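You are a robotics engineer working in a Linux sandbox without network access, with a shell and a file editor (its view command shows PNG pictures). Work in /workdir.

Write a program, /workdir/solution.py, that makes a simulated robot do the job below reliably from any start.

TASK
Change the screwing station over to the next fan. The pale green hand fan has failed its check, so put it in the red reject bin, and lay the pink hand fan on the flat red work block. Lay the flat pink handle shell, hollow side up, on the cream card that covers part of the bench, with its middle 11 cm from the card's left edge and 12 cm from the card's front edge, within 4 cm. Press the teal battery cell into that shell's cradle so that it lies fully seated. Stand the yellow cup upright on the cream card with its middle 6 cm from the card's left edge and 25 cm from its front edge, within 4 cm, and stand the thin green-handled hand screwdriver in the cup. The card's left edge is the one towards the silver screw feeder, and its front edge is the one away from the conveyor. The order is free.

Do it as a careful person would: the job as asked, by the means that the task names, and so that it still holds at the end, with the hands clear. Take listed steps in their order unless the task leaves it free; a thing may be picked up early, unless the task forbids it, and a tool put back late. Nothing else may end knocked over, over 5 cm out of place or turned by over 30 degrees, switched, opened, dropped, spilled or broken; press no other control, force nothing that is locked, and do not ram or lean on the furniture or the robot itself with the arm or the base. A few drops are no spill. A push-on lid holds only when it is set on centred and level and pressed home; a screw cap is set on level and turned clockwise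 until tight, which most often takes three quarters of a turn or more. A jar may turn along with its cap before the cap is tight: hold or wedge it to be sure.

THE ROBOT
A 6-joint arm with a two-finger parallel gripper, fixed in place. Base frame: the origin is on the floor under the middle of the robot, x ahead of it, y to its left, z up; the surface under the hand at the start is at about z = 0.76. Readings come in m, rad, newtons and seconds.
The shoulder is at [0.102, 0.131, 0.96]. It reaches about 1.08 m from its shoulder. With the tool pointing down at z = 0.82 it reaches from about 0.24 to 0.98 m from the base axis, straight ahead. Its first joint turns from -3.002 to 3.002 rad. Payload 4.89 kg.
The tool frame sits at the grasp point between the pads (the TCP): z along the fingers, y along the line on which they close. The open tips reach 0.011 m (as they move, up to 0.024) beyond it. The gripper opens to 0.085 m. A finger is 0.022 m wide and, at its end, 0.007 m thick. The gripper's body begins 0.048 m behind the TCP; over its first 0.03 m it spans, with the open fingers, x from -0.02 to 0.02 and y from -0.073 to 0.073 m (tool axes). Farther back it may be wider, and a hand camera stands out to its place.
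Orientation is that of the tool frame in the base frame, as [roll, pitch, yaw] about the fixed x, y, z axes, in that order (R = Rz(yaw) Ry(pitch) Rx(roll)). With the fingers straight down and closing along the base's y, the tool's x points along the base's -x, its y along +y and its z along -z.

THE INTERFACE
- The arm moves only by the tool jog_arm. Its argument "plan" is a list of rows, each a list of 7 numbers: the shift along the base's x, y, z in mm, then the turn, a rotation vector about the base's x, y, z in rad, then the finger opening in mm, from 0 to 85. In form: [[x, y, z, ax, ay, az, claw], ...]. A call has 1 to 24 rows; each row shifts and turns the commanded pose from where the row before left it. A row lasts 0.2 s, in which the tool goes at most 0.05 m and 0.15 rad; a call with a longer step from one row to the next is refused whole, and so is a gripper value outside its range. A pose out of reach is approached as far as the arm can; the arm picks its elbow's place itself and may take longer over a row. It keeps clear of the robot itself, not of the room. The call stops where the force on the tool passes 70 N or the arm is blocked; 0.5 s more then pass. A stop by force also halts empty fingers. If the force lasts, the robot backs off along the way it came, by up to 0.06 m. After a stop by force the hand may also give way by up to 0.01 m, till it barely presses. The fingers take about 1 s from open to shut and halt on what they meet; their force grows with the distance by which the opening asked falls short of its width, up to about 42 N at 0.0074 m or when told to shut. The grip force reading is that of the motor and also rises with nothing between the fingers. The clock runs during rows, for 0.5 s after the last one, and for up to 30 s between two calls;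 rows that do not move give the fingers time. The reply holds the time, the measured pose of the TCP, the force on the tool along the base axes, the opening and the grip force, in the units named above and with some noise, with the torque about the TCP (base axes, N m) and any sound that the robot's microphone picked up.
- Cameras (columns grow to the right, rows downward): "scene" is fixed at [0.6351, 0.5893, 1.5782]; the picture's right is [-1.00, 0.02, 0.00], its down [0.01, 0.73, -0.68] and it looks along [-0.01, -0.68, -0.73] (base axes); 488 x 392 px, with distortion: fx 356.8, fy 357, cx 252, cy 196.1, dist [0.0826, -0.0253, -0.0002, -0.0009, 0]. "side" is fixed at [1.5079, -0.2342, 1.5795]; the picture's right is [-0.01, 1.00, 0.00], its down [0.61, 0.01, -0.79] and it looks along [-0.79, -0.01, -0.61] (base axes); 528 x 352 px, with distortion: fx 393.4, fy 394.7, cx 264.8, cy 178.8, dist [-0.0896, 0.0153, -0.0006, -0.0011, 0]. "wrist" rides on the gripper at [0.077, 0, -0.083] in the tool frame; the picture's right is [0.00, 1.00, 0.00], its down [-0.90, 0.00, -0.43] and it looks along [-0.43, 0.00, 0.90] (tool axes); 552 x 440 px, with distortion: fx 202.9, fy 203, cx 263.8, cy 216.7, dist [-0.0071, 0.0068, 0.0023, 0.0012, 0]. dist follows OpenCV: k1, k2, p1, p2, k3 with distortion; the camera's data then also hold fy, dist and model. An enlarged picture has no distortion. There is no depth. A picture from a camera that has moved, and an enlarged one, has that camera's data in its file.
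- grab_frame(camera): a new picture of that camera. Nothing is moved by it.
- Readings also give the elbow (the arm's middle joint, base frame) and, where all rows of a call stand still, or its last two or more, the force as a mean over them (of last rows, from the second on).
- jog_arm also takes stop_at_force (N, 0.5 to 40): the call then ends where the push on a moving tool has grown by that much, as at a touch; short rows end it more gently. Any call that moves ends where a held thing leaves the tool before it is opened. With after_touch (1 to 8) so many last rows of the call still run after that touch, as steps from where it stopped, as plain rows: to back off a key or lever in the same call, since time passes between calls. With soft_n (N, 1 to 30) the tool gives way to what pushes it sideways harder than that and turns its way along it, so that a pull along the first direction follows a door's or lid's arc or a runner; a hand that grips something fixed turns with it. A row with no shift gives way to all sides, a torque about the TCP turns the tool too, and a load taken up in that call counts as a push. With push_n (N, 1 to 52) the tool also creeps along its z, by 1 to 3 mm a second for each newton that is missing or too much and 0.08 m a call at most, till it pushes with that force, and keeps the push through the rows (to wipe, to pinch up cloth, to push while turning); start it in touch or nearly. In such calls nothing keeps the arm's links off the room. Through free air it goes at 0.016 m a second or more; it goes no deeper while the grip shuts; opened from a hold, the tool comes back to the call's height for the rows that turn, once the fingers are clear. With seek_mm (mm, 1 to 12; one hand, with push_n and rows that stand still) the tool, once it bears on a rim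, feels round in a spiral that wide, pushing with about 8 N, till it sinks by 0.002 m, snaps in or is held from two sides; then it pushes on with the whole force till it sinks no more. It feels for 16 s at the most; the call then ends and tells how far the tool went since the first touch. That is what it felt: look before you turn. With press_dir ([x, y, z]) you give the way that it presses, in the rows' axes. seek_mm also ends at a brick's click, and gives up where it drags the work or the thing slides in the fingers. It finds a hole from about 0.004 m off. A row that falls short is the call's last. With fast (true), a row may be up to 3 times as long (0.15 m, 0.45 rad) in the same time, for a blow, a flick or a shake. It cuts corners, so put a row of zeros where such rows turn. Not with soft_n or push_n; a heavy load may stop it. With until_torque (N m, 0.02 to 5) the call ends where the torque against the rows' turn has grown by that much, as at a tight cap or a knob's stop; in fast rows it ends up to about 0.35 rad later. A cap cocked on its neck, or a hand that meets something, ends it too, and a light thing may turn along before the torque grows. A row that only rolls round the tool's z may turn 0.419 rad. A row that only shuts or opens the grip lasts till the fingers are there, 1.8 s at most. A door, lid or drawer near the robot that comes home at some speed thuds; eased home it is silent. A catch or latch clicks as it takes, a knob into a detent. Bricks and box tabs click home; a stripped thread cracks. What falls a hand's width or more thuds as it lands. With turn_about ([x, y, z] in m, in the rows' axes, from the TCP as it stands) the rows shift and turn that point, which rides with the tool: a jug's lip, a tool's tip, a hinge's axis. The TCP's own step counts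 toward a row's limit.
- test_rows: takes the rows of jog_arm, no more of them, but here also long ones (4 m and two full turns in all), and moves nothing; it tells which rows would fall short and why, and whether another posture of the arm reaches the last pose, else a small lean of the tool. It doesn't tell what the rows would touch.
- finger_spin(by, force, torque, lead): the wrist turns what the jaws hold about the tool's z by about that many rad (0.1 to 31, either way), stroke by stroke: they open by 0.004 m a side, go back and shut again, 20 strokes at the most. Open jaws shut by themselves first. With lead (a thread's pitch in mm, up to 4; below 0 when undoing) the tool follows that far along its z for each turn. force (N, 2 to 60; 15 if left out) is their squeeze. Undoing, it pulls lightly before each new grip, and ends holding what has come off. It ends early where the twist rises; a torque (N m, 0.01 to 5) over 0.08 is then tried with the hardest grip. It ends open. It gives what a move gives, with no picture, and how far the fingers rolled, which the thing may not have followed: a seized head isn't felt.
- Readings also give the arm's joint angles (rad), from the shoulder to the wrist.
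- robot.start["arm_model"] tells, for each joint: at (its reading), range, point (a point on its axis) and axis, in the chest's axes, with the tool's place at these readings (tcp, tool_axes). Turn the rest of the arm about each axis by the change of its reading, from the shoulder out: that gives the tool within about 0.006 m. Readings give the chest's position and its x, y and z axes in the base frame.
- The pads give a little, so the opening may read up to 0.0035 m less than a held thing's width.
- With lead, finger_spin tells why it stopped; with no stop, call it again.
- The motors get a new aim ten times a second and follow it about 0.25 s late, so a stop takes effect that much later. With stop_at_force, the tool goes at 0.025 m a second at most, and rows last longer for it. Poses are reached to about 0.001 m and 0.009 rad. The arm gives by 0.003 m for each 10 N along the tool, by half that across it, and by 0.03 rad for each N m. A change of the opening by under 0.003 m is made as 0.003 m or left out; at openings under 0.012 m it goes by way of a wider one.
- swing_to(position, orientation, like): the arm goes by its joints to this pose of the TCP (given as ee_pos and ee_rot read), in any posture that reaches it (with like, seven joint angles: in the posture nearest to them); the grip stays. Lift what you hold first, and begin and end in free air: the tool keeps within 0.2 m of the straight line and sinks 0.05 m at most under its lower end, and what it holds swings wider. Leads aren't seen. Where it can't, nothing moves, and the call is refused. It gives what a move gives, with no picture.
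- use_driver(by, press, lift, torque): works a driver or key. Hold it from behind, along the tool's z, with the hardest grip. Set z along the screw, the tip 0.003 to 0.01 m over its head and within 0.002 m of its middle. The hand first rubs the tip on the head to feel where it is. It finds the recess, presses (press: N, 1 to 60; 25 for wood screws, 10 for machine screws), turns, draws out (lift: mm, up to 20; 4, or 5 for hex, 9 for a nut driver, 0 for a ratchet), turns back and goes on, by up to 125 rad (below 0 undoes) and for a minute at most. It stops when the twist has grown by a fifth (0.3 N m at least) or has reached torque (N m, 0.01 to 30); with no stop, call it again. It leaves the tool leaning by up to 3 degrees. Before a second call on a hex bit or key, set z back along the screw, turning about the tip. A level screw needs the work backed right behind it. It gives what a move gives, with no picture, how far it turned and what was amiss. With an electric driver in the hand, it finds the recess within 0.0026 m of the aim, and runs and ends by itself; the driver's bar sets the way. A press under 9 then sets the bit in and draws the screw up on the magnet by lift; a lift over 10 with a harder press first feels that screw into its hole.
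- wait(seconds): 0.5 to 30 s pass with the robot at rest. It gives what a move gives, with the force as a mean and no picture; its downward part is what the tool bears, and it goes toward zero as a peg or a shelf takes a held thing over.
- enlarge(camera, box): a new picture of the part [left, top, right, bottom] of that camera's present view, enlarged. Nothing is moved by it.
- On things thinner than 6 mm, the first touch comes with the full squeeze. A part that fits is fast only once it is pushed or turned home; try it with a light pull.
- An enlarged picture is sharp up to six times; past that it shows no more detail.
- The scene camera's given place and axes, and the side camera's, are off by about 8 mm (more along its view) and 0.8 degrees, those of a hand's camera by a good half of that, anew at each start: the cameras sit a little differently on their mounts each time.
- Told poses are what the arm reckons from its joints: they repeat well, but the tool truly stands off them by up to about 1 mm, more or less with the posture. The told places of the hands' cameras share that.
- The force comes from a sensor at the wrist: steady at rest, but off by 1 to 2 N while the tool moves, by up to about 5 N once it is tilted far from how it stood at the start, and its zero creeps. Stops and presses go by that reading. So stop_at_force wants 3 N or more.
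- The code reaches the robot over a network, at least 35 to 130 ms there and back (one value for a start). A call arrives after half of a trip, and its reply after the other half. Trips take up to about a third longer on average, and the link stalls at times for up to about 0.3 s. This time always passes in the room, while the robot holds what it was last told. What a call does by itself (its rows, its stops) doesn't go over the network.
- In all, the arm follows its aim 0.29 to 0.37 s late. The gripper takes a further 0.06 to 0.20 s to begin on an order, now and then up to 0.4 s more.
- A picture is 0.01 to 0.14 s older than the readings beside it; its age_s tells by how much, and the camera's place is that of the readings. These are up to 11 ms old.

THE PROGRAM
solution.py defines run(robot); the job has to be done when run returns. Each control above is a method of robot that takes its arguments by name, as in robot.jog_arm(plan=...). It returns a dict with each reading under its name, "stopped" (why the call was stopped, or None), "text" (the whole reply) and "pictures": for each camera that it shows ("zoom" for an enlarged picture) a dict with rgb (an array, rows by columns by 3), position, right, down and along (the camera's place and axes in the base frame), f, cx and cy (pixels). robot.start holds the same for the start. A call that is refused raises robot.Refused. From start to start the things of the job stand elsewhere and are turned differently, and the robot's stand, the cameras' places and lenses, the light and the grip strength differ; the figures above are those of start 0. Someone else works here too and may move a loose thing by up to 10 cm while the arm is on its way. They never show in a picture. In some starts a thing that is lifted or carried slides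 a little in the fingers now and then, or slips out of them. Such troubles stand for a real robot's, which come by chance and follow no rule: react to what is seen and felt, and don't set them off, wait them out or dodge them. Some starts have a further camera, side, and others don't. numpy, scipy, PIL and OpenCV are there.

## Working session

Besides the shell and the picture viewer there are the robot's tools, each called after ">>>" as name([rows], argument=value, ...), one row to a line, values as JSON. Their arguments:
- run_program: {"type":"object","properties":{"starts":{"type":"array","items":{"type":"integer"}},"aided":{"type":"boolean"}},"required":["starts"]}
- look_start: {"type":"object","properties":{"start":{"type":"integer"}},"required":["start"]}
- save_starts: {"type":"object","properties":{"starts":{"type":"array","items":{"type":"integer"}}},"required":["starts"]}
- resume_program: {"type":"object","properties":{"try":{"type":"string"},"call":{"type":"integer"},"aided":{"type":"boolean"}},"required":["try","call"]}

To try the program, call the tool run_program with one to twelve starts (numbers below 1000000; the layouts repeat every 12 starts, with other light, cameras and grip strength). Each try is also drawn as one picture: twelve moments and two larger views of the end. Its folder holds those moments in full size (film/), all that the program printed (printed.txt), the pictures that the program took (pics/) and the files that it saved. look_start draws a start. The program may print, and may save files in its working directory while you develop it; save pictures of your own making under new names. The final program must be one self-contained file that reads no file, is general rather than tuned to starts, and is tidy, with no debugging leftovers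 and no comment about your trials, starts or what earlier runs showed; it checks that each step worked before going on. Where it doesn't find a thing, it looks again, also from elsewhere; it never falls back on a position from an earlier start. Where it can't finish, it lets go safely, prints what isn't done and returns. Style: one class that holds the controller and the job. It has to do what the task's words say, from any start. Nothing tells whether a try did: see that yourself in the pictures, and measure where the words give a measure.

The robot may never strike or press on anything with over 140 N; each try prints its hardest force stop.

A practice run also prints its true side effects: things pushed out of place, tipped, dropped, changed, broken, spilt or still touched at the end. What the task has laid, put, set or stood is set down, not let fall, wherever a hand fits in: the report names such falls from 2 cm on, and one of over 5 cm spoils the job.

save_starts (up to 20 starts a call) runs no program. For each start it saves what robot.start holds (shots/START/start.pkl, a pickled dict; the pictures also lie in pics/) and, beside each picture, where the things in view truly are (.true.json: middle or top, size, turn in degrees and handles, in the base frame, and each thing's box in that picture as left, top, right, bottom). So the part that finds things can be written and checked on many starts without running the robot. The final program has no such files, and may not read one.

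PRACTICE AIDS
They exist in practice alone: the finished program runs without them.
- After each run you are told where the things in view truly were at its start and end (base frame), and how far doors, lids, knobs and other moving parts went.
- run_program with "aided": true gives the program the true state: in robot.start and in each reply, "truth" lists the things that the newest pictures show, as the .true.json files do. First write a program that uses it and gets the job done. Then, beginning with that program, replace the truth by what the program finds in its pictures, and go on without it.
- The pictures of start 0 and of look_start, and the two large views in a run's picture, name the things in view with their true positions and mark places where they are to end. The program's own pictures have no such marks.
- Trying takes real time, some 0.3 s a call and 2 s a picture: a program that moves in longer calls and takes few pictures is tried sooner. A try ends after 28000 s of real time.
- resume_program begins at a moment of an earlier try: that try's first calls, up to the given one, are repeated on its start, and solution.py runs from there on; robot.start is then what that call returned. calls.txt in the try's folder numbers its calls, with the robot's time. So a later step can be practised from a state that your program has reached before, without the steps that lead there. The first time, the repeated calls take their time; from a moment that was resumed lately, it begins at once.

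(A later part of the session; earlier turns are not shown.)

View /workdir/v/mid024.png

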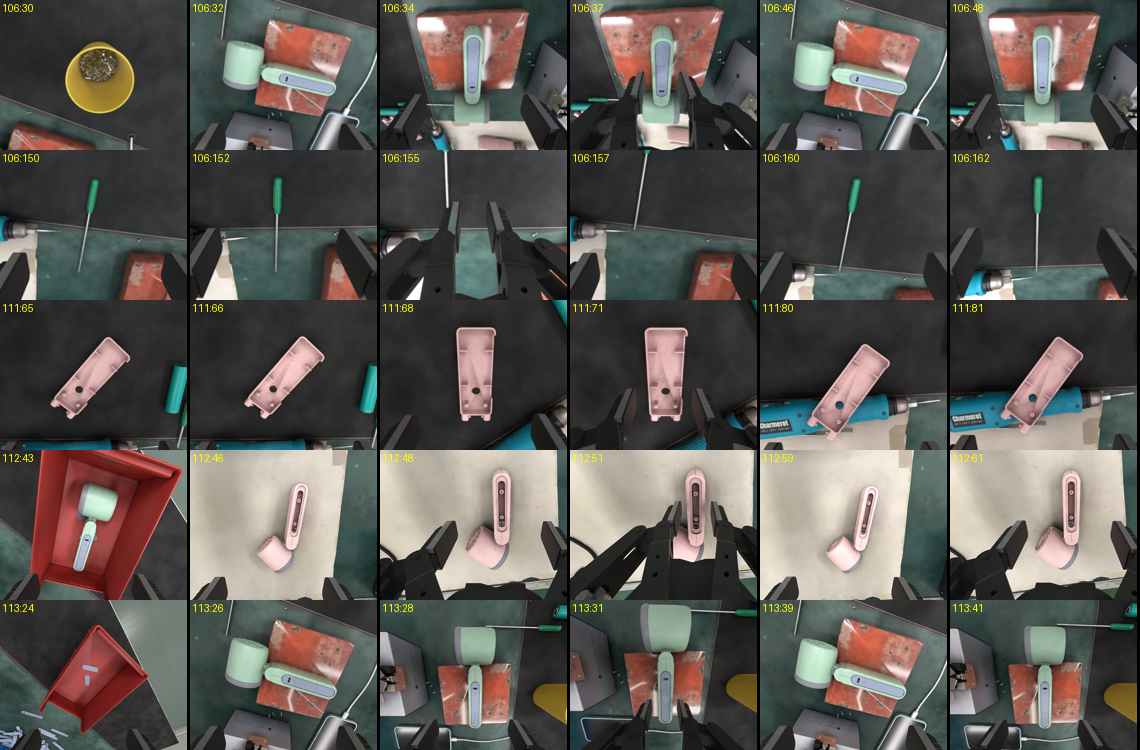

